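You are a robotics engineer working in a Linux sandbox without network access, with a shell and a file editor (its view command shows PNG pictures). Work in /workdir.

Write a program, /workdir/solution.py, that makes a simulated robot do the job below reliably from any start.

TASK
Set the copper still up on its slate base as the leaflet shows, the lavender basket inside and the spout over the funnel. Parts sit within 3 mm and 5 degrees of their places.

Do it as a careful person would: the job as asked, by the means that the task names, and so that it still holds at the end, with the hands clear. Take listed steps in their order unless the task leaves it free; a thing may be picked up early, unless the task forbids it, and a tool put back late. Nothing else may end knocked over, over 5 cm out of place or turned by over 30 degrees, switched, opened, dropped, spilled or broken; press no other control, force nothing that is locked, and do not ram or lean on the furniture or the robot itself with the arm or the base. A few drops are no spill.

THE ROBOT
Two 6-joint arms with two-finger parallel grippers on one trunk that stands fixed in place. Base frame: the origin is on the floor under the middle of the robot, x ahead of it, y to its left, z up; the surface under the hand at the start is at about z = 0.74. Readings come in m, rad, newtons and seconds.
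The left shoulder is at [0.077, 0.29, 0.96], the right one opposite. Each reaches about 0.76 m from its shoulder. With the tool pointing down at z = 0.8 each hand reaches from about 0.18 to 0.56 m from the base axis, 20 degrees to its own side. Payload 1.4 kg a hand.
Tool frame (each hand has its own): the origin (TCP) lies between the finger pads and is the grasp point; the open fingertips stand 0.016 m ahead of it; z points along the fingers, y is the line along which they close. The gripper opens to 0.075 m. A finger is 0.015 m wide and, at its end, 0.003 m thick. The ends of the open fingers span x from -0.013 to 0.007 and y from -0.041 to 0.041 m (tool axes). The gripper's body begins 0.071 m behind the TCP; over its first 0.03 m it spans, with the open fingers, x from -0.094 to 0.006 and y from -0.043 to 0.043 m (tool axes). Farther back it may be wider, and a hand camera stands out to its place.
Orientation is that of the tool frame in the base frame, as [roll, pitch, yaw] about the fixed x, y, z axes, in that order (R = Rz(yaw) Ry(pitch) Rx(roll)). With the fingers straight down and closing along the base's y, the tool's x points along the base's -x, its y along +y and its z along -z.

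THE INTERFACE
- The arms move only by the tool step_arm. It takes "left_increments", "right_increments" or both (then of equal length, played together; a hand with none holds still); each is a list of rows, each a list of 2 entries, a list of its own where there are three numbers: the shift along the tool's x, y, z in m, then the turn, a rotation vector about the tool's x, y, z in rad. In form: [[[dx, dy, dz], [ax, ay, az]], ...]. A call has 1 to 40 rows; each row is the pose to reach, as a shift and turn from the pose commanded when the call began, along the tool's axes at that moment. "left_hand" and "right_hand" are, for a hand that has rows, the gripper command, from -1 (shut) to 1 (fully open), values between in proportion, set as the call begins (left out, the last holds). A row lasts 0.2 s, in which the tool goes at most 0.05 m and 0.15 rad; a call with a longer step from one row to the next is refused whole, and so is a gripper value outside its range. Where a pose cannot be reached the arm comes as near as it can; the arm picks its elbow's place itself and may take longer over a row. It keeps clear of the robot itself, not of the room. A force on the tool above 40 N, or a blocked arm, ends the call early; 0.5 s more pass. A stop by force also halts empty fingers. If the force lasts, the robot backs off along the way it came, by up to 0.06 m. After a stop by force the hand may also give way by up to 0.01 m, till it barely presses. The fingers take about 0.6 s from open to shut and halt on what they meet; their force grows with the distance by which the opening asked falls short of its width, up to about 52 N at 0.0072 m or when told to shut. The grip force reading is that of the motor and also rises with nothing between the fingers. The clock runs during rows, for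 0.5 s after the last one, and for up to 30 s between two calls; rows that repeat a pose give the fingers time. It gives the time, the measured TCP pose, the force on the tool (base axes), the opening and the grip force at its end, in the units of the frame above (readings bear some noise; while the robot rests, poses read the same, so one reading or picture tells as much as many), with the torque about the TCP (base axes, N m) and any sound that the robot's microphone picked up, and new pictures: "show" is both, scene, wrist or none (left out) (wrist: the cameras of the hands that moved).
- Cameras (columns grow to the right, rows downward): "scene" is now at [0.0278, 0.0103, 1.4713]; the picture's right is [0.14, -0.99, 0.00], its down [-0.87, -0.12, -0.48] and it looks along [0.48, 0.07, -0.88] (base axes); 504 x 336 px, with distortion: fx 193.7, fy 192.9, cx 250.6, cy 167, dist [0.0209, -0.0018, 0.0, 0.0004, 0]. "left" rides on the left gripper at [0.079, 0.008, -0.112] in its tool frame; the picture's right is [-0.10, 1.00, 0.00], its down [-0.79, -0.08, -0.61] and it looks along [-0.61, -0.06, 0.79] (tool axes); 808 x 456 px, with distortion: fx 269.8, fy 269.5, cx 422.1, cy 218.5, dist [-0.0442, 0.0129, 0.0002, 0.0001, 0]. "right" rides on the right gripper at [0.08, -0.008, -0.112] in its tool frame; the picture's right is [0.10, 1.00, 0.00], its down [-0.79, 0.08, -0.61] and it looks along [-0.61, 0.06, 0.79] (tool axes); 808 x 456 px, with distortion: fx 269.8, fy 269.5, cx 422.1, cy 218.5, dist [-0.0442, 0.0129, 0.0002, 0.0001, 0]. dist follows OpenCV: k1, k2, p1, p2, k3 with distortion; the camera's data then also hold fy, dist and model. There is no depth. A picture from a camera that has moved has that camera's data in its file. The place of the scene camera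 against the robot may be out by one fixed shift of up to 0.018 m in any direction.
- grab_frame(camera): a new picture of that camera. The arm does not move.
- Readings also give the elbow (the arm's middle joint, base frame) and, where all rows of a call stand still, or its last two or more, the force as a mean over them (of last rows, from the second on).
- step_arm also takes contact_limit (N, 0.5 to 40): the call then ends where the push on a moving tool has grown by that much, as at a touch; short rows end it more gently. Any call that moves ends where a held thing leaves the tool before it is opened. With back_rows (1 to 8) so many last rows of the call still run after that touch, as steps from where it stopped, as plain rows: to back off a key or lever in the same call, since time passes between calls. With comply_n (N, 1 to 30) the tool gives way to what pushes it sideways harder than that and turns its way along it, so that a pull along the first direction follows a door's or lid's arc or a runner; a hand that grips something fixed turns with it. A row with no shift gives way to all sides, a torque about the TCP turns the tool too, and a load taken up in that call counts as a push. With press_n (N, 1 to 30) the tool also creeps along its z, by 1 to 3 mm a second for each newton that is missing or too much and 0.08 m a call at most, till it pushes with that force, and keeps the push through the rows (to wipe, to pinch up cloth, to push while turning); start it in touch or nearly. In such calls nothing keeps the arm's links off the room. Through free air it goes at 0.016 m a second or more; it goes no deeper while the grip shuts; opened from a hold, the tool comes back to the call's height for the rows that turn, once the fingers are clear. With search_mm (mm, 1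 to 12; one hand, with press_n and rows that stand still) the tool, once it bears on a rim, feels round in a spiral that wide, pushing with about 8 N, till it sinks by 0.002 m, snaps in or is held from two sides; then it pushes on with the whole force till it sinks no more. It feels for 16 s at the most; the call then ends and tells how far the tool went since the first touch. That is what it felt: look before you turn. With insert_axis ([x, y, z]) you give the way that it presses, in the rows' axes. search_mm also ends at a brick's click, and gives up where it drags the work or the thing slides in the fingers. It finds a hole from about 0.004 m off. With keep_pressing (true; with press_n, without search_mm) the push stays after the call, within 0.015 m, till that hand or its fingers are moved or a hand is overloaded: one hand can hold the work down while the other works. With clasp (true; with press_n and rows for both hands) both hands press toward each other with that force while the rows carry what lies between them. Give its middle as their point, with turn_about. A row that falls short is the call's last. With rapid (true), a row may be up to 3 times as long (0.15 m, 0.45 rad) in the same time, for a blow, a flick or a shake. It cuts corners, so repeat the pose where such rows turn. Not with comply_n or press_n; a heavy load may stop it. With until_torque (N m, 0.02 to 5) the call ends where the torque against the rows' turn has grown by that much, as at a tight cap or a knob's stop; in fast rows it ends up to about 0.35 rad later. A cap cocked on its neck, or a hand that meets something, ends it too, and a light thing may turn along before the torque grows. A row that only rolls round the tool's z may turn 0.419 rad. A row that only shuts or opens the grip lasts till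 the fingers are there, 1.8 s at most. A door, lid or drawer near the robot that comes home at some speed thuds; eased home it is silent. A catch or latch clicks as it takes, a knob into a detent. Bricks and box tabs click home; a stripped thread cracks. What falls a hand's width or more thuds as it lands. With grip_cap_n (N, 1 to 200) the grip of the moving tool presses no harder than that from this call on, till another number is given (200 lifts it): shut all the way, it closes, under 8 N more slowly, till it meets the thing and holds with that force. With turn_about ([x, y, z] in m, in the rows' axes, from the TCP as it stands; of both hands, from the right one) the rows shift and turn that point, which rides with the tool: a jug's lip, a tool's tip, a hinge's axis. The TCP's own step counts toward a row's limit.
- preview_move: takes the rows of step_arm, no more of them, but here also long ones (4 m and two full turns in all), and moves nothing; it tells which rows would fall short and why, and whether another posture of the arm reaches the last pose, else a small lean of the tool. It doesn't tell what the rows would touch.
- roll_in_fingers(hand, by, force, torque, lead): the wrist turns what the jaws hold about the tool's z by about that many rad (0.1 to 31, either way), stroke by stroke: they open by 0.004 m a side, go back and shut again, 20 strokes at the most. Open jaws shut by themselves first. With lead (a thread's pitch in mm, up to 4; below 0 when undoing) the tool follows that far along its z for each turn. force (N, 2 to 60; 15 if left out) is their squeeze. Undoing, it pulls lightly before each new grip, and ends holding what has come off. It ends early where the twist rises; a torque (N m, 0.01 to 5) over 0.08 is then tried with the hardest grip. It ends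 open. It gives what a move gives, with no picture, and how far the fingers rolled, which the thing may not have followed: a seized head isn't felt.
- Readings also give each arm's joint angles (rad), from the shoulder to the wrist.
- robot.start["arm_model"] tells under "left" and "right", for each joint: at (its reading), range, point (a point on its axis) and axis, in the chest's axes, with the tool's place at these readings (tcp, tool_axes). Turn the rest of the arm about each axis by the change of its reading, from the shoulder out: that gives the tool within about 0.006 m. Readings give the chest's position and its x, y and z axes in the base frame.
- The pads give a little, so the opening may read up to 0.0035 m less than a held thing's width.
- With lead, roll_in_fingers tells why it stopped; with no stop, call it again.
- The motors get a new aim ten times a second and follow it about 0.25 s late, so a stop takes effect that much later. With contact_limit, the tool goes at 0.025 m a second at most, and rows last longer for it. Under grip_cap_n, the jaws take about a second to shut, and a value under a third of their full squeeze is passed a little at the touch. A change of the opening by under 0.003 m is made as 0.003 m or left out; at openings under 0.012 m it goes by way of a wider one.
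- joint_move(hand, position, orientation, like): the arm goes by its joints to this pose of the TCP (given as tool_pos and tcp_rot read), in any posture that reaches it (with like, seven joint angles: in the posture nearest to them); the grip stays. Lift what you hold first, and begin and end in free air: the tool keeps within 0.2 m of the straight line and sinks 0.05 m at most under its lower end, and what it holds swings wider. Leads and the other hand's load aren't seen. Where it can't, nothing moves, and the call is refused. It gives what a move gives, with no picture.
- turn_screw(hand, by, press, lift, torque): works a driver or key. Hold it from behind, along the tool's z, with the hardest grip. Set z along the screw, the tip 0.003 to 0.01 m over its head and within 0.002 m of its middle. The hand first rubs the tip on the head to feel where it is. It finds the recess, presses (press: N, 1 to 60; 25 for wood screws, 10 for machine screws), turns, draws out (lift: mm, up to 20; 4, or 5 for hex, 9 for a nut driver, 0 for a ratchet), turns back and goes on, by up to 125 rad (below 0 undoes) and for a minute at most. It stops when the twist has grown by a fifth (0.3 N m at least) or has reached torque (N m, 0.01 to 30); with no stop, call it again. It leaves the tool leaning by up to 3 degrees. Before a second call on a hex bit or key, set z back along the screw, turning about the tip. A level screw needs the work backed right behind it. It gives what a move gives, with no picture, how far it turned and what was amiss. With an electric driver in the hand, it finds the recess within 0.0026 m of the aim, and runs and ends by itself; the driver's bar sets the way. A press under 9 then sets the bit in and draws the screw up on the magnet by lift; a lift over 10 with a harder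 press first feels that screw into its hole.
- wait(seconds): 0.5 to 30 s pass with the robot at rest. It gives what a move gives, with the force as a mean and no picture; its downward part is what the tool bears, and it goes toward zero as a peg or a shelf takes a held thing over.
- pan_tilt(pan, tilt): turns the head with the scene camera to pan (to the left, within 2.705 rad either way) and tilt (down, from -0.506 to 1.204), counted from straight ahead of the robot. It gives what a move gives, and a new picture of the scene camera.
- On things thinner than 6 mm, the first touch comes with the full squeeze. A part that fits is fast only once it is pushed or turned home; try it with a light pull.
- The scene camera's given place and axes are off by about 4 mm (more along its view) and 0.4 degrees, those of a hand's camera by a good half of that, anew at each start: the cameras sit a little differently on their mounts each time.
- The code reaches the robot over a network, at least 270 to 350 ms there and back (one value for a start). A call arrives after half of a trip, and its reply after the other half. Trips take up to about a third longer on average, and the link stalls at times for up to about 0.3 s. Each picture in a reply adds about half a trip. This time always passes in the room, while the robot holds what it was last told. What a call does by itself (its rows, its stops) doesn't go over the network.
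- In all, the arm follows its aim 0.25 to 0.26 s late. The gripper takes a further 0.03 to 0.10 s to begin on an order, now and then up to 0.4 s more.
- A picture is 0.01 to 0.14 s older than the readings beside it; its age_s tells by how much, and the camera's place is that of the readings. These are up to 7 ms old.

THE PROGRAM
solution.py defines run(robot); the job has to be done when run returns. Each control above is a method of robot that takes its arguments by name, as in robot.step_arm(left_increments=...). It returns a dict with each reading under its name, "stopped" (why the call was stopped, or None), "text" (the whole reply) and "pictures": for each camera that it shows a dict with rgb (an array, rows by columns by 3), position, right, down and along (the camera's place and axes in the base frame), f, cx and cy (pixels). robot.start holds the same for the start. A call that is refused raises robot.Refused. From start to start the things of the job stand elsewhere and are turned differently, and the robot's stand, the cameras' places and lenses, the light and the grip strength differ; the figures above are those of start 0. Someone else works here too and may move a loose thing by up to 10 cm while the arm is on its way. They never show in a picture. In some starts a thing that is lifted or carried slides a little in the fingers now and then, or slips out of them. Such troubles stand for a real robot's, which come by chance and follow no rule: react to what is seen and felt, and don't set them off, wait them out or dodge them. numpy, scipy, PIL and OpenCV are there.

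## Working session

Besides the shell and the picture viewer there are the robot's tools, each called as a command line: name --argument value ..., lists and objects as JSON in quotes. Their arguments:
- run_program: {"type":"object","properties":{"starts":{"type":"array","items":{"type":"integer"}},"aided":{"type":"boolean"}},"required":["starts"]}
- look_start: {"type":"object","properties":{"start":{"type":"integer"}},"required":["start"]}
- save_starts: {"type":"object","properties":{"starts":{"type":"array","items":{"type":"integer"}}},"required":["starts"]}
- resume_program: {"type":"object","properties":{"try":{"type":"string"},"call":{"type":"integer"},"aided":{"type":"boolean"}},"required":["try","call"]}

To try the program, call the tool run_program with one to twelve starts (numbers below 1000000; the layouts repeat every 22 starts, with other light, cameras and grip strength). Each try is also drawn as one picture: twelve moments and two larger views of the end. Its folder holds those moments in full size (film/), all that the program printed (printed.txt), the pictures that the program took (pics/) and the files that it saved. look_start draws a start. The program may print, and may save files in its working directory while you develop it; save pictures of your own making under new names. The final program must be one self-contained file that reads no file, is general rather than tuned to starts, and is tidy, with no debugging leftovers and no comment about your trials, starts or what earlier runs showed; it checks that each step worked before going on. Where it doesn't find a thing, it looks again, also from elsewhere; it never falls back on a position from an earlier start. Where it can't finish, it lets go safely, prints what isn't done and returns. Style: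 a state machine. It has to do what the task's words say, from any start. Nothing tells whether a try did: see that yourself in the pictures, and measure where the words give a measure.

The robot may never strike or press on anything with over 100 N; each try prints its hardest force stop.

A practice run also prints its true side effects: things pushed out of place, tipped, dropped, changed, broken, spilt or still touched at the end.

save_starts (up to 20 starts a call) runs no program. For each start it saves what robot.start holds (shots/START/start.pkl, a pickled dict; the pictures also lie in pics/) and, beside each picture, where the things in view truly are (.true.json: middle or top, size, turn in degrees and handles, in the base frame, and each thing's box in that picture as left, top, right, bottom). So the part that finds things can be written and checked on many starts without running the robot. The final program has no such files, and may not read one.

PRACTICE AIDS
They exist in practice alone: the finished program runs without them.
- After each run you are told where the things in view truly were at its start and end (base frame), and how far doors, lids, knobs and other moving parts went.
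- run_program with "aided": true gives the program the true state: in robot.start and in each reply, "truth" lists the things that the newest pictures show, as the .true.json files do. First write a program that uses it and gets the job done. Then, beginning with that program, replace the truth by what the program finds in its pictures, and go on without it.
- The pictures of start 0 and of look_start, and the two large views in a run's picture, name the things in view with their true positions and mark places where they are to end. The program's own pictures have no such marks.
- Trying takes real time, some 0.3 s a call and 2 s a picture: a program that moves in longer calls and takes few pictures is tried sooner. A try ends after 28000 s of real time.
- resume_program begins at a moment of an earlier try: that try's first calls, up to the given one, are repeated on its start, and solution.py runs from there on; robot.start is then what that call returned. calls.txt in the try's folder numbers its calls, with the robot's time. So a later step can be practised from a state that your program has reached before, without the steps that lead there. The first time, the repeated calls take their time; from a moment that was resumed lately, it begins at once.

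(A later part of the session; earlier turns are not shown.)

```bash
cd /workdir; cat > tmp/tab2.py <<'E'
import json,glob,sys
D={}
for s in range(0,40):
    d=D.setdefault(s%22,{})
    for c in ['scene','left','right']:
        for t in json.load(open(f'shots/{s}/pics/000_{c}.true.json'))['things']:
            d[t['name']]=t
ns=['spirit burner','wide iron stand','copper boiler','lavender basket','onion dome','small glass flask','tall iron stand','cooling pot','leaflet','label feeder']
print(ns)
for s in range(22):
    print(s,' | '.join(('%3d %4d %s%s'%(D[s][n]['centre'][0]*1000,D[s][n]['centre'][1]*1000, D[s][n].get('yaw') if n in('cooling pot','leaflet') else '', '' if not D[s][n].get('tilt') else ' T%d'%D[s][n]['tilt']) if n in D[s] else '-') for n in ns))
for s in range(22):
    if 'leaflet' in D[s]: print(D[s]['leaflet']); break
for s in range(22):
    if 'label feeder' in D[s]: print(D[s]['label feeder']); break
import pickle
for s in range(0,40,3):
    p=pickle.load(open(f'shots/{s}/start.pkl','rb'))
    print(s,p['left_tool_pos'],p['right_tool_pos'],p['pictures']['scene']['position'],p['pictures']['scene']['f'],p['pictures']['left']['f'],p['pictures']['right']['f'],p['pictures']['left']['rgb'].shape,p['pictures']['scene']['rgb'].shape, p['chest position'])
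E
python3 tmp/tab2.py
```

```text
['spirit burner', 'wide iron stand', 'copper boiler', 'lavender basket', 'onion dome', 'small glass flask', 'tall iron stand', 'cooling pot', 'leaflet', 'label feeder']
0 360  202  | 415  466  | 576  381  | 360  326  | 488  221  | 400 -231  | 315 -215  | 626 -247 143.0 | - | -
1 304  238  | 367  354  | 585  331  | 444  218  | 542  178  | 362 -314  | 266 -352  | 486 -338 3.0 | - | -
2 431  246  | 344  465  | 569  440  | 406  339  | 555  286  | 489 -210  | 364 -168  | 601 -166 -15.0 | - | 386  660 
3 226  191  | 323  450  | 485  519  | 460  325  | 339  320  | 374 -258  | 211 -245  | 486 -233 -148.0 | 673  108 -89.0 | -
4 484  262  | 415  452  | 580  428  | 334  223  | 309  324  | 517 -259  | 322 -216  | 639 -227 -46.0 | - | 386  610 
5 443  171  | 374  317  | 528  329  | 560    0  | 556  189  | 272 -108  | 375 -374  | 571 -391 139.0 | 727  -80 -91.0 | 336  460 
6 336 -104  | 414  238  | 645  233  | 475  121  | 596   37  | 458 -415  | 358 -451  | 622 -465 109.0 | - | 386  410 
7 459  130  | 378  399  | 536  408  | 312  296  | 466  271  | 351 -281  | 245 -281  | 457 -274 173.0 | 662  -77 -88.0 | 286  560 
8 284 -132  | 368  313  | 563  328  | 370  187  | 530  186  | 384 -375  | 293 -365  | 551 -381 -21.0 | - | 336  460 
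9 382  234  | 369  373  | 535  406  | 571   22  | 555  226  | 436 -342  | 322 -331  | 704 -256 83.0 | - | 386  510 
10 367  338  | 354  459  | 496  481  | 237  235  | 490  217  | 329 -195  | 224 -241  | 536 -241 -77.0 | 657   99 -90.0 | -
11 528  208  | 341  423  | 522  417  | 455  548  | 279  235  | 396 -166  | 280 -179  | 541 -214 36.0 | - | -
12 266  200  | 380  331  | 603  391  | 264   69  | 544   81  | 583 -102  | 368 -261  | 518 -272 -85.0 | 732   36 -90.0 | 336  560 
13 583  463  | 382  414  | 569  329  | 314  244  | 589   76  | 423 -313  | 309 -272  | 604 -332 -3.0 | - | 386  560 
14 405  174  | 217  413  | 499  476  | 278  250  | 368  464  | 356 -238  | 236 -231  | 514 -219 136.0 | 681   93 -89.0 | -
15 283  271  | 302  416  | 462  401  | 501   19  | 511  155  | 421 -300  | 313 -255  | 526 -294 0.0 | 674   17 -90.0 | -
16 466   -7  | 310  322  | 645  354  | 288  204  | 482  138  | 394 -307  | 273 -387  | 491 -350 94.0 | 664  -71 -91.0 | -
17 288  207  | 318  362  | 495  264  | 357  244  | 559  -40  | 463 -352  | 300 -337  | 583 -339 -98.0 | 726    8 -92.0 | 336  510 
18 234  218  | 351  318  | 565  360  | 345  188  | 506  197  | 370 -314  | 238 -325  | 522 -320 -5.0 | 678   38 -89.0 | -
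19 338  205  | 384  343  | 545  288  | 609  168  | 585   58  | 325 -161  | 388 -334  | 702 -250 0.0 | - | -
20 370  252  | 275  391  | 562  419  | 404  374  | 494  172  | 342 -296  | 241 -278  | 529 -275 13.0 | 675   50 -89.0 | -
21 431  279  | 454  409  | 637  411  | 365  192  | 648  277  | 551 -293  | 396 -278  | 751 -257 -86.0 | - | 436  560 
{'name': 'leaflet', 'centre': [0.673, 0.108, 0.873], 'size': [0.42, 0.193, 0.265], 'yaw': -89.0, 'tilt': 0, 'foot_top_z': [0.74, 1.005], 'box': [376, 256, 617, 447]}
{'name': 'label feeder', 'centre': [0.386, 0.66, 0.777], 'size': [0.12, 0.118, 0.075], 'yaw': -90.0, 'tilt': 0, 'foot_top_z': [0.74, 0.815], 'box': [811, 214, 854, 261]}
0 [0.3056, 0.1362, 1.0083] [0.3468, -0.1886, 0.9605] [0.0278 0.0103 1.4713] 193.7 269.8 269.8 (456, 808, 3) (336, 504, 3) [-0.0, -0.0003, 0.9599]
3 [0.3408, 0.1987, 0.9598] [0.2628, -0.0747, 0.9912] [0.0208 0.0098 1.4656] 231.5 269.8 269.8 (456, 808, 3) (336, 504, 3) [-0.0001, 0.0, 0.9601]
6 [0.3037, 0.3932, 0.9579] [0.2952, -0.3067, 0.9595] [ 0.0403 -0.0183  1.4859] 258.7 269.8 269.8 (456, 808, 3) (336, 504, 3) [-0.0001, -0.0002, 0.9599]
9 [0.3087, 0.1297, 0.9941] [0.3318, -0.2131, 0.9599] [0.0395 0.0184 1.4851] 216.2 269.8 269.8 (456, 808, 3) (336, 504, 3) [0.0, 0.0001, 0.9599]
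12 [0.3554, 0.1714, 0.9598] [0.3162, -0.104, 0.9598] [0.0229 0.014  1.4677] 198.0 269.8 269.8 (456, 808, 3) (336, 504, 3) [0.0001, 0.0001, 0.9599]
15 [0.2566, 0.0916, 1.0172] [0.3462, -0.1898, 0.9596] [0.022  0.0166 1.4675] 261.9 269.8 269.8 (456, 808, 3) (336, 504, 3) [-0.0001, 0.0, 0.9601]
18 [0.2687, 0.0493, 0.9614] [0.3412, -0.1972, 0.9607] [ 0.0251 -0.0087  1.4689] 207.6 269.8 269.8 (456, 808, 3) (336, 504, 3) [-0.0001, -0.0001, 0.9602]
21 [0.2626, 0.4641, 0.9594] [0.2985, -0.1497, 0.9962] [0.0328 0.0092 1.4759] 197.8 269.8 269.8 (456, 808, 3) (336, 504, 3) [-0.0002, 0.0003, 0.9599]
24 [0.3011, 0.1451, 0.9904] [0.2745, -0.4393, 0.9605] [0.0212 0.0225 1.4682] 193.4 269.8 269.8 (456, 808, 3) (336, 504, 3) [-0.0001, -0.0002, 0.9599]
27 [0.2554, 0.0917, 1.0181] [0.2911, -0.161, 0.9919] [ 0.0273 -0.0089  1.4707] 236.3 269.8 269.8 (456, 808, 3) (336, 504, 3) [0.0001, -0.0001, 0.9599]
30 [0.2717, 0.0306, 0.9606] [0.3305, -0.2139, 0.9596] [ 0.0334 -0.0078  1.4762] 190.1 269.8 269.8 (456, 808, 3) (336, 504, 3) [0.0, -0.0001, 0.9599]
33 [0.2754, 0.1908, 1.0282] [0.3242, -0.0829, 0.959] [0.0215 0.0212 1.4681] 241.2 269.8 269.8 (456, 808, 3) (336, 504, 3) [0.0, -0.0, 0.9598]
36 [0.289, 0.1687, 1.004] [0.3069, -0.2987, 1.0038] [0.024  0.0129 1.4685] 237.5 269.8 269.8 (456, 808, 3) (336, 504, 3) [-0.0, -0.0001, 0.9601]
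39 [0.2825, 0.4275, 0.9566] [0.294, -0.1587, 0.9798] [ 0.0253 -0.0044  1.4686] 191.7 269.8 269.8 (456, 808, 3) (336, 504, 3) [0.0, -0.0, 0.9601]
```

```bash
cd /workdir; cat > solution.py <<'E'
import numpy as np, pickle
from scipy.spatial.transform import Rotation as Rot
def Rof(r): return Rot.from_euler('xyz',r).as_matrix()
def rpy(R): return Rot.from_matrix(R).as_euler('xyz').tolist()
DOWN=np.diag([-1.,1,-1])
def pose(yaw=0,pitch=0):
    return Rot.from_euler('z',yaw,degrees=True).as_matrix()@Rot.from_euler('y',-pitch,degrees=True).as_matrix()@DOWN
def run(robot):
    print(dir(robot))
    log=[]
    def jm(h,p,R):
        try:
            r=robot.joint_move(hand=h,position=list(p),orientation=rpy(R))
            print(r['text'])
        except robot.Refused as e:
            print('refused',e)
    jm('right',[0.25,-0.45,1.0],pose())
    for y in (0.21,0.11,0.01):
      for (x,z,pt) in ((0.57,0.97,30),(0.53,0.87,30)):
        jm('left',[x,y,z],pose(0,pt))
        r=robot.grab_frame(camera='left'); log.append(r)
    jm('left',[0.25,0.5,1.0],pose())
    r=robot.pan_tilt(pan=0.1,tilt=0.8); log.append(r); print(r['text'])
    r=robot.pan_tilt(pan=0.1,tilt=1.1); log.append(r)
    pickle.dump(log,open('log.pkl','wb'))
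E
```

```text
(no output)
```

run_program --starts '[3]' --aided true

```text
start 3: the program ran to its end; ended at 19 s after 16 calls; force stops 0; side effects: none; picture: runs/004_start3/film.png
truly, at the start (base frame, m): slate still base middle [0.369, 0.082, 0.753], turned -90.0 degrees; spirit burner middle [0.226, 0.191, 0.762], turned -162.0 degrees; wide iron stand middle [0.323, 0.45, 0.77], turned 80.0 degrees; copper boiler middle [0.485, 0.519, 0.778], turned 14.0 degrees; lavender basket middle [0.46, 0.325, 0.769], turned 145.0 degrees; onion dome middle [0.339, 0.32, 0.781], turned 103.0 degrees; small glass flask middle [0.374, -0.258, 0.768], turned -1.0 degrees; enamel funnel middle [0.235, 0.109, 0.757], turned 126.0 degrees; tall iron stand middle [0.211, -0.245, 0.785], turned -75.0 degrees; cooling pot middle [0.486, -0.233, 0.785], turned -148.0 degrees; swan neck pipe middle [0.435, -0.122, 0.786], turned 180.0 degrees; thermometer middle [0.307, -0.191, 0.749], turned -81.0 degrees; drilled oak block middle [0.368, -0.122, 0.762], turned -180.0 degrees; leaflet middle [0.673, 0.108, 0.873], turned -89.0 degrees
truly, at the end (base frame, m): slate still base middle [0.369, 0.082, 0.753], turned -90.0 degrees; spirit burner middle [0.226, 0.191, 0.762], turned -162.0 degrees; wide iron stand middle [0.323, 0.45, 0.77], turned 80.0 degrees; copper boiler middle [0.485, 0.519, 0.778], turned 14.0 degrees; lavender basket middle [0.46, 0.325, 0.769], turned 145.0 degrees; onion dome middle [0.339, 0.32, 0.781], turned 103.0 degrees; small glass flask middle [0.374, -0.258, 0.768], turned -1.0 degrees; enamel funnel middle [0.235, 0.109, 0.757], turned 126.0 degrees; tall iron stand middle [0.211, -0.245, 0.785], turned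 -75.0 degrees; cooling pot middle [0.486, -0.233, 0.785], turned -148.0 degrees; swan neck pipe middle [0.435, -0.122, 0.786], turned 180.0 degrees; thermometer middle [0.307, -0.191, 0.749], turned -81.0 degrees; address label middle [0.26, 0.61, 0.815], turned -90.0 degrees; label feeder middle [0.286, 0.61, 0.777], turned -90.0 degrees; brown carton back bottom flap middle [0.234, 0.835, 0.751], turned to 0.0 degrees (shut 90.0, open 0.0); brown carton back wall middle [0.323, 0.835, 0.751], turned to 178.0 degrees (shut 90.0, open 0.0)
truly, parts that move: brown carton back bottom flap turns from 90 (shut) to 0 (open) degrees: 0 at the start, 0 to 0 on the way, 0 at the end; brown carton back wall turns from 90 (shut) to 0 (open) degrees: 178 at the start, 178 to 178 on the way, 178 at the end; brown carton right top flap turns from 90 (shut) to 0 (open) degrees: -0 at the start, -0 to -0 on the way, -0 at the end
ght_joint angles: [-0.569, 0.024, 0.0, 1.723, 1.393, 1.58, -0.565]
right_elbow: [0.0819, -0.3139, 1.2239]
chest position: [-0.0001, 0.0, 0.9601]
chest axes: [[1.0, 0.0, 0.0], [0.0, 1.0, 0.0], [0.0, 0.0, 1.0]]
head pan, tilt: [0.147, 1.15]
refused it found no way there; nothing moved
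time_s: 12.5
left_tool_pos: [0.5292, 0.0096, 0.8726]
left_tcp_rot: [-3.138, 0.525, 3.138]
left_force: [4.0, -2.2, 0.1]
left_ft_torque: [0.03, 0.02, -0.05]
left_finger_gap: 0.0749
left_grip_force: 0.0
left_joint angles: [0.599, 0.916, 0.0, 0.956, 0.82, 1.852, 0.529]
left_elbow: [0.2501, 0.1711, 1.1209]
right_tool_pos: [0.2498, -0.4516, 1.0]
right_tcp_rot: [-3.133, -0.003, 3.138]
right_force: [0.1, 0.3, -0.1]
right_ft_torque: [-0.03, 0.02, -0.04]
right_finger_gap: 0.0749
right_grip_force: 0.1
right_joint angles: [-0.571, 0.024, 0.0, 1.723, 1.393, 1.58, -0.567]
right_elbow: [0.0819, -0.3139, 1.2239]
chest position: [-0.0001, 0.0, 0.9601]
chest axes: [[1.0, 0.0, 0.0], [0.0, 1.0, 0.0], [0.0, 0.0, 1.0]]
head pan, tilt: [0.147, 1.15]
time_s: 15.0
left_tool_pos: [0.2507, 0.5018, 0.9993]
left_tcp_rot: [3.138, -0.002, 3.14]
left_force: [5.5, 3.4, 1.6]
left_ft_torque: [0.01, 0.03, 0.04]
left_finger_gap: 0.0749
left_grip_force: 0.0
left_joint angles: [-0.707, 0.143, 0.0, 1.595, 1.401, 1.574, -0.71]
left_elbow: [0.1041, 0.3378, 1.221]
right_tool_pos: [0.2499, -0.4514, 0.9999]
right_tcp_rot: [-3.133, -0.001, 3.138]
right_force: [1.2, 0.4, 0.4]
right_ft_torque: [-0.02, 0.04, -0.09]
right_finger_gap: 0.0749
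right_grip_force: 0.1
right_joint angles: [-0.571, 0.024, 0.0, 1.723, 1.393, 1.58, -0.567]
right_elbow: [0.0819, -0.3139, 1.2239]
chest position: [-0.0002, 0.0, 0.9601]
chest axes: [[1.0, 0.0002, 0.0], [-0.0002, 1.0, 0.0], [0.0, 0.0, 1.0]]
head pan, tilt: [0.147, 1.15]
time_s: 16.7
left_tool_pos: [0.2504, 0.5016, 0.9991]
left_tcp_rot: [3.138, -0.003, 3.14]
left_force: [0.1, 0.7, 0.5]
left_ft_torque: [0.02, 0.02, 0.01]
left_finger_gap: 0.0749
left_grip_force: 0.2
left_joint angles: [-0.707, 0.143, 0.0, 1.595, 1.403, 1.576, -0.71]
left_elbow: [0.104, 0.337, 1.221]
right_tool_pos: [0.25, -0.4513, 0.9999]
right_tcp_rot: [-3.133, -0.001, 3.14]
right_force: [0.8, -0.2, 0.5]
right_ft_torque: [-0.06, -0.01, -0.01]
right_finger_gap: 0.0749
right_grip_force: 0.0
right_joint angles: [-0.569, 0.024, 0.0, 1.723, 1.393, 1.58, -0.565]
right_elbow: [0.0819, -0.3139, 1.2239]
chest position: [-0.0001, 0.0, 0.9601]
chest axes: [[1.0, 0.0, 0.0], [0.0, 1.0, 0.0], [0.0, 0.0, 1.0]]
head pan, tilt: [0.098, 0.799]
```

```bash
cd /workdir; ls runs/004_start3 runs/004_start3/pics; grep -v -E "^(left|right|chest|head)" runs/004_start3/printed.txt; cat runs/004_start3/calls.txt | cut -c1-200
```

```text
runs/004_start3:
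calls.txt
film
film.png
log.pkl
pics
printed.txt
solution.py

runs/004_start3/pics:
000_left.json
000_left.png
000_right.json
000_right.png
000_scene.json
000_scene.png
003_left.json
003_left.png
006_left.json
006_left.png
008_left.json
008_left.png
010_left.json
010_left.png
013_left.json
013_left.png
015_left.json
015_left.png
017_scene.json
017_scene.png
018_scene.json
018_scene.png
['Refused', '__class__', '__delattr__', '__dict__', '__dir__', '__doc__', '__eq__', '__firstlineno__', '__format__', '__ge__', '__getattr__', '__getattribute__', '__getstate__', '__gt__', '__hash__', '__init__', '__init_subclass__', '__le__', '__lt__', '__module__', '__ne__', '__new__', '__reduce__', '__reduce_ex__', '__repr__', '__setattr__', '__sizeof__', '__static_attributes__', '__str__', '__subclasshook__', '__weakref__', '_answer', '_n', 'start']
time_s: 1.8
time_s: 3.3
time_s: 5.2
time_s: 7.5
time_s: 9.7
refused it found no way there; nothing moved
time_s: 12.5
time_s: 15.0
time_s: 16.7
1 1.8 s joint_move
2 3.3 s joint_move
3 3.6 s grab_frame
4 5.2 s joint_move
5 5.6 s grab_frame
6 7.5 s joint_move
7 7.9 s grab_frame
8 9.7 s joint_move
9 10.0 s grab_frame
10 10.9 s grab_frame
11 12.5 s joint_move
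12 12.9 s grab_frame
13 15.0 s joint_move
14 16.7 s pan_tilt
15 18.4 s pan_tilt
```

View /workdir/runs/004_start3/pics/008_left.png

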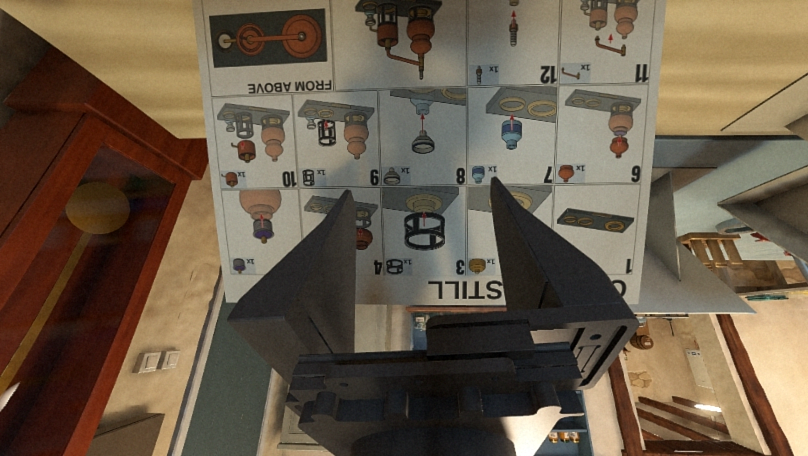

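View /workdir/runs/004_start3/pics/010_left.png

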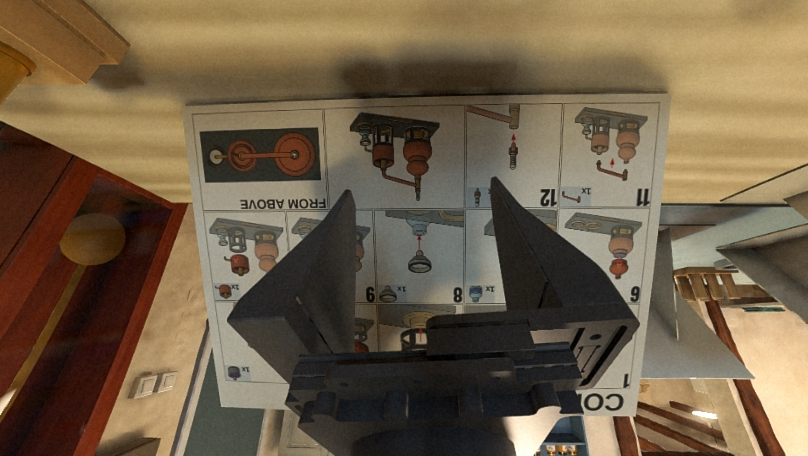

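```bash
cd /workdir; python3 -c "
import cv2
a=cv2.imread('runs/004_start3/pics/008_left.png')[0:310,190:680][::-1,::-1]
b=cv2.imread('runs/004_start3/pics/010_left.png')[90:220,180:670][::-1,::-1]
import numpy as np
cv2.imwrite('tmp/a.png',cv2.resize(np.vstack([a[:225],b]),None,fx=3.2,fy=3.2,interpolation=cv2.INTER_CUBIC))
"
```

```text
(no output)
```

View /workdir/tmp/a.png

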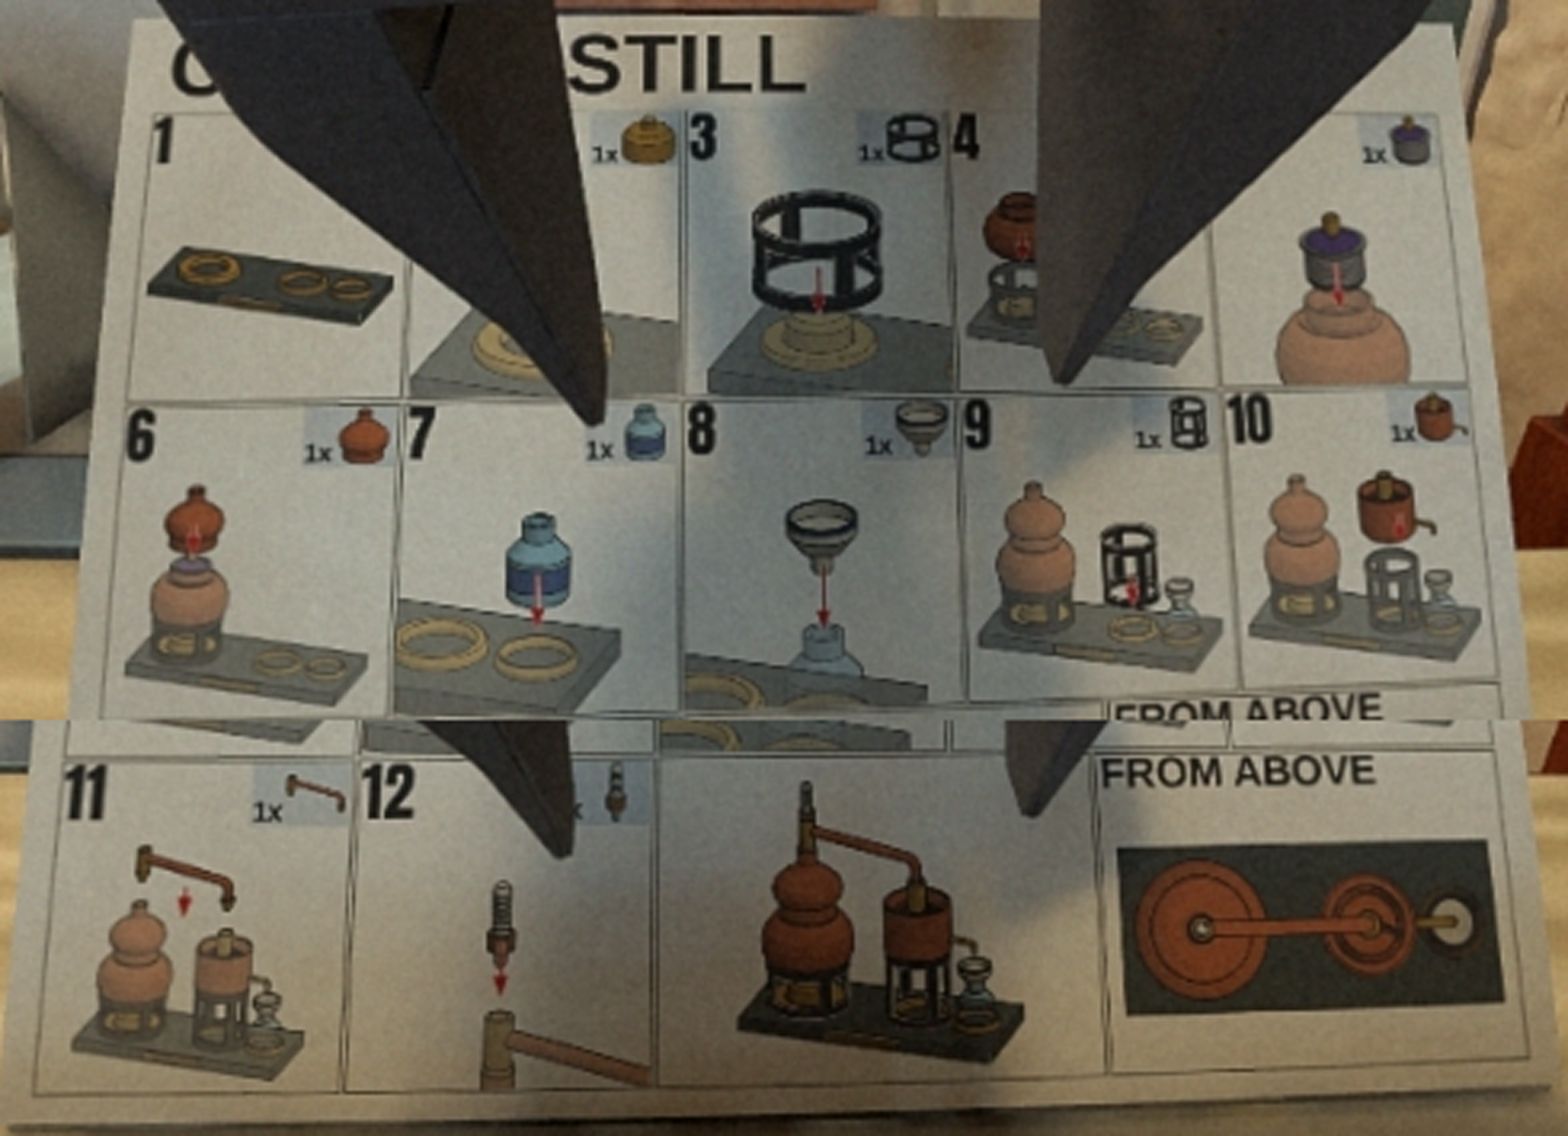

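```bash
cd /workdir; cat > tmp/k.py <<'E'
import pickle, numpy as np
from scipy.spatial.transform import Rotation as Rot
np.set_printoptions(precision=5,suppress=True,linewidth=160)
for h in ['left','right']:
    out=[]
    for s in range(40):
        st=pickle.load(open(f'shots/{s}/start.pkl','rb'))
        m=st['arm_model'][h]
        q=np.array(m['at']); P=np.array(m['point']); A=np.array(m['axis']); tcp=np.array(m['tcp']); R=np.array(m['tool_axes']).T
        # undo to zero config
        for j in [0,1,3,4,5,6]:
            a=A[j]/np.linalg.norm(A[j]); r=Rot.from_rotvec(-a*q[j]).as_matrix(); p=P[j].copy()
            for k in range(j+1,7):
                P[k]=r@(P[k]-p)+p; A[k]=r@A[k]
            tcp=r@(tcp-p)+p; R=r@R
        out.append(np.vstack([P,A,tcp,R.T]))
    out=np.array(out); print(h); print(np.hstack([out.mean(0),out.std(0)]))
# camera in tool frame
for h in ['left','right']:
    o=[]
    for s in range(40):
        st=pickle.load(open(f'shots/{s}/start.pkl','rb'))
        R=Rot.from_euler('xyz',st[h+'_tcp_rot']).as_matrix(); p=np.array(st[h+'_tool_pos']); c=st['pictures'][h]
        o.append(np.r_[R.T@(c['position']-p),R.T@c['right'],R.T@c['down'],R.T@c['along'],c['f'],c['fy'],c['cx'],c['cy'],c['dist']])
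    o=np.array(o); print(h,o.mean(0),o.std(0),sep='\n')
E
python3 tmp/k.py
```

```text
left
[[ 0.06     0.3     -0.0409   0.       0.       0.     ]
 [ 0.08     0.29998 -0.       0.00002  0.00003  0.     ]
 [ 0.08     0.29998 -0.       0.00002  0.00003  0.     ]
 [ 0.08     0.29998  0.26401  0.00003  0.00003  0.00003]
 [ 0.02     0.29998  0.50901  0.00006  0.00003  0.00005]
 [-0.01949  0.3      0.58301  0.00008  0.00003  0.00005]
 [ 0.02     0.2647   0.58301  0.00007  0.00004  0.00006]
 [ 0.       0.      -1.       0.       0.       0.     ]
 [ 0.00001  1.       0.       0.00006  0.00002  0.     ]
 [ 0.       0.       0.       0.       0.       0.     ]
 [ 0.00001  1.       0.       0.00006  0.00002  0.     ]
 [ 0.00001  1.      -0.       0.00006  0.00002  0.     ]
 [-1.       0.00001  0.       0.00003  0.00008  0.00011]
 [ 0.       1.00001  0.       0.0001   0.00002  0.00006]
 [ 0.064    0.1337   0.58301  0.00007  0.00004  0.00007]
 [ 1.00001 -0.00001 -0.00001  0.00001  0.0001   0.00011]
 [ 0.00001 -0.00001  1.00001  0.00012  0.00006  0.00002]
 [-0.      -1.00001 -0.       0.0001   0.00002  0.00006]]
right
[[ 0.06    -0.3     -0.0409   0.       0.       0.     ]
 [ 0.08    -0.29997 -0.       0.00003  0.00003  0.     ]
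 [ 0.08    -0.29997 -0.       0.00003  0.00003  0.     ]
 [ 0.08    -0.29997  0.26401  0.00003  0.00003  0.00003]
 [ 0.02    -0.29998  0.50901  0.00005  0.00003  0.00005]
 [-0.01949 -0.3      0.58301  0.00007  0.00003  0.00006]
 [ 0.02001 -0.2647   0.58302  0.00006  0.00005  0.00007]
 [ 0.       0.       1.       0.       0.       0.     ]
 [-0.00002  1.       0.       0.00007  0.00002  0.     ]
 [ 0.       0.       0.       0.       0.       0.     ]
 [-0.00002  1.       0.       0.00007  0.00002  0.     ]
 [-0.00002  1.      -0.       0.00007  0.00002  0.     ]
 [ 1.       0.00002 -0.00001  0.00002  0.00007  0.00009]
 [-0.00002  1.00001  0.       0.00009  0.00002  0.00006]
 [ 0.06401 -0.1337   0.58302  0.00007  0.00005  0.00007]
 [ 1.00001  0.00002  0.00001  0.00001  0.00009  0.00011]
 [ 0.00001  0.00001 -1.00001  0.00011  0.00006  0.00002]
 [-0.00002  1.00001  0.       0.00009  0.00002  0.00006]]
left
[  0.07959   0.00776  -0.11191  -0.09745   0.99524  -0.00001  -0.78704  -0.07707  -0.61207  -0.60917  -0.05964   0.7908  269.8     269.5     422.1
 218.5      -0.0442    0.0129    0.0002    0.0001    0.     ]
[0.00048 0.00065 0.00014 0.00122 0.00012 0.00096 0.00071 0.00111 0.00093 0.00091 0.00109 0.00071 0.      0.      0.      0.      0.      0.      0.
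 0.      0.     ]
right
[  0.07957  -0.00784  -0.11235   0.09742   0.99524   0.0001   -0.78696   0.07708  -0.61216  -0.60927   0.05954   0.79073 269.8     269.5     422.1
 218.5      -0.0442    0.0129    0.0002    0.0001    0.     ]
[0.00041 0.00038 0.00019 0.00114 0.00012 0.00116 0.00056 0.00118 0.0007  0.00067 0.00113 0.00054 0.      0.      0.      0.      0.      0.      0.
 0.      0.     ]
```

```bash
mkdir -p /workdir/dev; cd /workdir; cat > dev/base.py <<'E'
import numpy as np, cv2, pickle, json, time
from scipy.spatial.transform import Rotation as Rot
np.set_printoptions(precision=4,suppress=True,linewidth=170)
SIDE={'left':-1,'right':1}
def rx(a): c,s=np.cos(a),np.sin(a); return np.array([[1,0,0],[0,c,-s],[0,s,c]])
def ry(a): c,s=np.cos(a),np.sin(a); return np.array([[c,0,s],[0,1,0],[-s,0,c]])
def rz(a): c,s=np.cos(a),np.sin(a); return np.array([[c,-s,0],[s,c,0],[0,0,1]])
def rv(v): return cv2.Rodrigues(np.asarray(v,float))[0]
def vr(R): return Rot.from_matrix(R).as_rotvec()
def T(R=None,p=(0,0,0)):
    M=np.eye(4); M[:3,3]=p
    if R is not None: M[:3,:3]=R
    return M
def inv(M): return T(M[:3,:3].T,-M[:3,:3].T@M[:3,3])
def app(M,P): return np.asarray(P)@M[:3,:3].T+M[:3,3]
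DOWN=np.diag([-1.,1,-1]); D=np.pi/180
def orient(yaw=0,pitch=0,roll=0): return rz(yaw*D)@ry(-pitch*D)@DOWN@rz(roll*D)
LO=np.array([-2.58,-1.536,0.035,-1.536,-1.536,-2.059]); HI=np.array([2.58,2.059,3.054,1.536,1.536,2.059])
def joints(r,h):
    q=r[h+'_joint angles']; s=SIDE[h]
    return np.array([s*q[0],q[1],q[3],q[4],s*(q[5]-np.pi/2),s*q[6]])
def frames(q,h):
    F=[T(rz(q[0]),(0.06,-0.3*SIDE[h],0.96))]
    F.append(F[-1]@T(ry(q[1]),(0.02,0,0)))
    F.append(F[-1]@T(ry(q[2]),(0,0,0.264)))
    F.append(F[-1]@T(ry(q[3]),(-0.06,0,0.245)))
    F.append(F[-1]@T(rx(q[4]),(0,0,0.074)))
    F.append(F[-1]@T(rz(q[5])))
    F.append(F[-1]@T(None,(0.044,0,0.1663)))
    return F
def fk(q,h): return frames(q,h)[-1]
L2=np.hypot(.06,.245); A2=np.arctan2(.06,.245)
def ik(M,h,margin=0.03):
    W=app(M,(-0.044,0,-0.1663))-(0.06,-0.3*SIDE[h],0.96)
    a=np.arctan2(W[1],W[0]); R=rz(-a)@M[:3,:3]
    b=np.arcsin(-R[1,2]); phi=np.arctan2(R[0,2],R[2,2])%(2*np.pi); c=np.arctan2(R[1,0],R[1,1])
    x=np.hypot(W[0],W[1])-0.02-0.074*np.sin(phi); z=W[2]-0.074*np.cos(phi)
    k=(x*x+z*z-.264**2-L2**2)/(2*.264*L2)
    if abs(k)>0.995: return None
    e=np.arccos(k); q2=np.arctan2(x,z)-np.arctan2(L2*np.sin(e),.264+L2*k); q3=e+A2
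    q=np.array([a,q2,q3,phi-q2-q3,b,c])
    return q if (q>LO+margin).all() and (q<HI-margin).all() else None
def tool(r,h): return T(Rot.from_euler('xyz',r[h+'_tcp_rot']).as_matrix(),r[h+'_tool_pos'])
def campose(p):
    R=np.c_[p['right'],p['down'],p['along']]; U,_,V=np.linalg.svd(R); return T(U@V,p['position'])
def Kof(p): return np.array([[p['f'],0,p['cx']],[0,p['fy'],p['cy']],[0,0,1.]])
def project(p,C,P):
    Q=app(inv(C),P); x=Q[...,0]/Q[...,2]; y=Q[...,1]/Q[...,2]; k1,k2,p1,p2,k3=p['dist']; r=x*x+y*y; g=1+r*(k1+r*(k2+r*k3))
    return np.stack([p['f']*(x*g+2*p1*x*y+p2*(r+2*x*x))+p['cx'],p['fy']*(y*g+p1*(r+2*y*y)+2*p2*x*y)+p['cy']],-1)
def rays(p,uv):
    u=cv2.undistortPointsIter(np.asarray(uv,float).reshape(-1,1,2),Kof(p),np.array(p['dist'],float),None,None,(3,30,1e-9)).reshape(-1,2)
    return np.c_[u,np.ones(len(u))]
class Mover:
    def __init__(s,robot):
        s.robot=robot; s.r=robot.start; s.cmd={h:tool(s.r,h) for h in SIDE}; s.log=[]
    def rows(s,h,poses,**kw):
        for i in range(0,len(poses),40):
            I=inv(s.cmd[h]); ch=poses[i:i+40]
            rows=[[(I@M)[:3,3].tolist(),vr((I@M)[:3,:3]).tolist()] for M in ch]
            s.r=s.robot.step_arm(**{h+'_increments':rows},**kw); s.cmd[h]=ch[-1]
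            if s.r['stopped']:
                print('stopped',s.r['stopped']); s.cmd[h]=tool(s.r,h); break
        return s.r
    def jpath(s,h,M0,M1,v=0.04,w=0.12):
        q0=ik(M0,h,-1); q1=ik(M1,h,0)
        n=1
        while True:
            P=[fk(q0+(q1-q0)*i/n,h) for i in range(n+1)]
            if all(np.linalg.norm(a[:3,3]-b[:3,3])<v and np.linalg.norm(vr(a[:3,:3].T@b[:3,:3]))<w for a,b in zip(P,P[1:])): return P[1:]
            n+=1
    def lpath(s,M0,M1,v=0.04,w=0.12):
        d=M1[:3,3]-M0[:3,3]; a=vr(M0[:3,:3].T@M1[:3,:3]); n=int(max(np.linalg.norm(d)/v,np.linalg.norm(a)/w))+1
        return [T(M0[:3,:3]@rv(a*i/n),M0[:3,3]+d*i/n) for i in range(1,n+1)]
    def go(s,h,*Ms,hold=2,**kw):
        P=[]; c=s.cmd[h]
        for M in Ms: P+=s.jpath(h,c,M); c=M
        return s.rows(h,P+[c]*hold,**kw)
    def line(s,h,M,v=0.02,hold=1,**kw): return s.rows(h,s.lpath(s.cmd[h],M,v)+[M]*hold,**kw)
    def err(s,h):
        M=tool(s.r,h); c=s.cmd[h]; return np.r_[(M[:3,3]-c[:3,3])*1000,vr(M[:3,:3]@c[:3,:3].T)/D]
    def snap(s,cam,tag=''):
        g=s.robot.grab_frame(camera=cam); r=dict(s.r); r.update({k:v for k,v in g.items() if k!='text'}); r['tag']=tag; r['cmd']=dict(s.cmd); s.log.append(r); return r
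    def save(s): pickle.dump(s.log,open('log.pkl','wb'))
E
cat > solution.py <<'E'
import sys,os; sys.path.insert(0,'/workdir/dev')
from base import *
def run(robot):
    print(os.getcwd(),os.cpu_count(),time.time())
    m=Mover(robot); rng=np.random.default_rng(0)
    park={'left':T(orient(50),(0.2,0.52,1.02)),'right':T(orient(-50),(0.2,-0.52,1.02))}
    for h in SIDE: m.go(h,park[h]); print(m.err(h))
    B=np.array([0.369,0.082,0.76])
    for h in SIDE:
        cam=inv(tool(robot.start,h))@campose(robot.start['pictures'][h])
        views=[]
        while len(views)<24:
            R=orient(rng.uniform(-90,90),rng.uniform(-25,45),rng.uniform(-70,70))
            d=rng.uniform(0.22,0.38); tgt=B+(rng.uniform(-.08,.08),rng.uniform(-.15,.15),0)
            C=R@cam[:3,:3]; ray=C@np.array([0,-0.35,1]); ray/=np.linalg.norm(ray)
            M=T(C,tgt-ray*d)@inv(cam); q=ik(M,h,0.15)
            if q is None or M[2,3]<0.88 or M[0,3]>0.52 or M[0,3]<0.2: continue
            if abs(M[1,3]-0.05)>0.25: continue
            if (M@cam)[2,3]<0.92 or app(M,(-0.044,0,-0.17))[0]<0.17: continue
            views.append((q,M))
        q=ik(m.cmd[h],h)
        while views:
            i=int(np.argmin([np.abs(v[0]-q).sum() for v in views])); q,M=views.pop(i)
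            m.go(h,M); r=m.snap(h)
            print(h,q,m.err(h),'fk',(fk(joints(m.r,h),h)[:3,3]-tool(m.r,h)[:3,3])*1000,m.r[h+'_force'])
        m.go(h,T(orient(),(0.3,-0.25*SIDE[h],1.0)),park[h])
    r=m.snap('scene'); print(r.keys()); print(time.time())
    m.save()
E
```

```text
(no output)
```

run_program --starts '[3]'

```text
start 3: the program ran to its end; ended at 164 s after 101 calls; force stops 0; side effects: none; picture: runs/005_start3/film.png
truly, at the start (base frame, m): slate still base middle [0.369, 0.082, 0.753], turned -90.0 degrees; spirit burner middle [0.226, 0.191, 0.762], turned -162.0 degrees; wide iron stand middle [0.323, 0.45, 0.77], turned 80.0 degrees; copper boiler middle [0.485, 0.519, 0.778], turned 14.0 degrees; lavender basket middle [0.46, 0.325, 0.769], turned 145.0 degrees; onion dome middle [0.339, 0.32, 0.781], turned 103.0 degrees; small glass flask middle [0.374, -0.258, 0.768], turned -1.0 degrees; enamel funnel middle [0.235, 0.109, 0.757], turned 126.0 degrees; tall iron stand middle [0.211, -0.245, 0.785], turned -75.0 degrees; cooling pot middle [0.486, -0.233, 0.785], turned -148.0 degrees; swan neck pipe middle [0.435, -0.122, 0.786], turned 180.0 degrees; thermometer middle [0.307, -0.191, 0.749], turned -81.0 degrees; drilled oak block middle [0.368, -0.122, 0.762], turned -180.0 degrees; leaflet middle [0.673, 0.108, 0.873], turned -89.0 degrees
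truly, at the end (base frame, m): slate still base middle [0.369, 0.082, 0.753], turned -90.0 degrees; spirit burner middle [0.226, 0.191, 0.762], turned -162.0 degrees; wide iron stand middle [0.323, 0.45, 0.77], turned 80.0 degrees; copper boiler middle [0.485, 0.519, 0.778], turned 14.0 degrees; lavender basket middle [0.46, 0.325, 0.769], turned 145.0 degrees; onion dome middle [0.339, 0.32, 0.781], turned 103.0 degrees; small glass flask middle [0.374, -0.258, 0.768], turned -1.0 degrees; enamel funnel middle [0.235, 0.109, 0.757], turned 126.0 degrees; tall iron stand middle [0.211, -0.245, 0.785], turned -75.0 degrees; cooling pot middle [0.486, -0.233, 0.785], turned -148.0 degrees; swan neck pipe middle [0.435, -0.122, 0.786], turned 180.0 degrees; thermometer middle [0.307, -0.191, 0.749], turned -81.0 degrees; address label middle [0.26, 0.61, 0.815], turned -90.0 degrees; label feeder middle [0.286, 0.61, 0.777], turned -90.0 degrees; brown carton back bottom flap middle [0.234, 0.835, 0.751], turned to 0.0 degrees (shut 90.0, open 0.0); brown carton back wall middle [0.323, 0.835, 0.751], turned to 178.0 degrees (shut 90.0, open 0.0)
truly, parts that move: brown carton back bottom flap turns from 90 (shut) to 0 (open) degrees: 0 at the start, 0 to 0 on the way, 0 at the end; brown carton back wall turns from 90 (shut) to 0 (open) degrees: 178 at the start, 178 to 178 on the way, 178 at the end; brown carton right top flap turns from 90 (shut) to 0 (open) degrees: -0 at the start, -0 to -0 on the way, -0 at the end; brown carton right bottom flap turns from 90 (shut) to 0 (open) degrees: -0 at the start, -0 to -0 on the way, -0 at the end
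6 -0.3629  0.5371 -1.6644] fk [ 0.0851  0.164  -0.5335] [0.6, 2.0, 0.0]
right [ 0.9816  0.7749  1.0839  1.1068 -0.0363 -0.4969] [ 6.9643 -5.2953 -5.5558 -0.5473  0.1799 -1.5635] fk [ 0.1143 -0.1364 -0.1248] [0.6, 1.1, -0.2]
right [ 0.9302  0.3132  1.4951  1.0874  0.0546 -0.8355] [ 7.8195 -4.8125 -2.1484 -0.3737  0.3268 -1.2175] fk [ 0.0542 -0.1789  0.2523] [1.2, 2.0, 0.0]
right [ 1.0382  0.5206  1.5463  0.9728  0.0113 -1.0124] [ 6.6894 -6.649   0.2045 -0.1742  0.0347 -1.5728] fk [-0.5026 -0.2742 -0.1321] [-0.9, -1.4, -0.5]
right [ 0.8601  0.2327  1.9343  0.4088 -0.4125 -1.0766] [ 6.7418 -5.1538 -2.0917 -0.4894  0.3192 -1.2599] fk [ 0.0395 -0.1933 -0.2478] [1.7, 1.1, -0.7]
right [ 0.8729  0.2411  1.93    0.3569 -0.2012 -0.1553] [ 7.1332 -6.1623 -0.8179 -0.4163  0.1082 -1.3906] fk [0.1946 0.1497 0.4217] [-0.4, -1.6, 0.1]
right [ 0.9706  0.0842  1.9086  0.6854 -0.142  -0.2867] [ 7.4297 -4.9069 -2.1679 -0.5314  0.6507 -1.5731] fk [ 0.0435 -0.0988 -0.1988] [0.7, 0.0, -1.1]
right [ 0.7874  0.4838  1.691   0.4013 -0.254  -0.2946] [ 5.1504 -8.787  -0.7605 -0.4918  0.0032 -1.4178] fk [ 0.0651 -0.1823  0.3821] [-1.2, -0.8, 0.8]
right [1.1632 0.5499 1.5116 0.5699 0.3164 0.6963] [ 7.4006 -4.7316 -0.5933 -0.0149  0.2947 -1.1187] fk [ 0.542   0.0419 -0.0883] [-0.8, -1.6, -0.8]
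right [0.9455 0.2055 1.8492 0.8195 0.101  0.7488] [ 6.4356 -1.5159 -2.398  -0.3323 -0.07   -1.0987] fk [ 0.4887 -0.1493 -0.1437] [1.1, 2.2, -0.1]
right [ 0.898  -0.0154  1.8455  1.0689  0.0884  0.6565] [ 5.2232 -1.1281 -4.6295 -0.5231  0.4145 -1.4303] fk [ 0.2399 -0.3637  0.3764] [-0.3, 0.3, -0.3]
right [ 0.6918  0.8166  0.918   1.3262 -0.2872  1.9035] [ 8.6053 -7.1672 -0.9629 -0.3652 -0.2591 -1.2394] fk [ 0.2643 -0.062  -0.0878] [-1.8, -0.3, -1.0]
stopped stopped in row 20 (right hand): the arm was blocked (forearm on something outside); the commanded pose is now the measured one
dict_keys(['stopped', 'text', 'time_s', 'left_tool_pos', 'left_tcp_rot', 'left_force', 'left_ft_torque', 'left_finger_gap', 'left_grip_force', 'left_joint angles', 'left_elbow', 'right_tool_pos', 'right_tcp_rot', 'right_force', 'right_ft_torque', 'right_finger_gap', 'right_grip_force', 'right_joint angles', 'right_elbow', "right joints allow a turn about the tool's z of", 'the right forearm leant on something, up to 36 N', 'chest position', 'chest axes', 'head pan, tilt', 'hardest press of base, trunk or arm so far', 'stops so far', 'stopped in row 20 (right hand)', 'pictures', 'taken', 'tag', 'cmd'])
1798406589.5112355
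```

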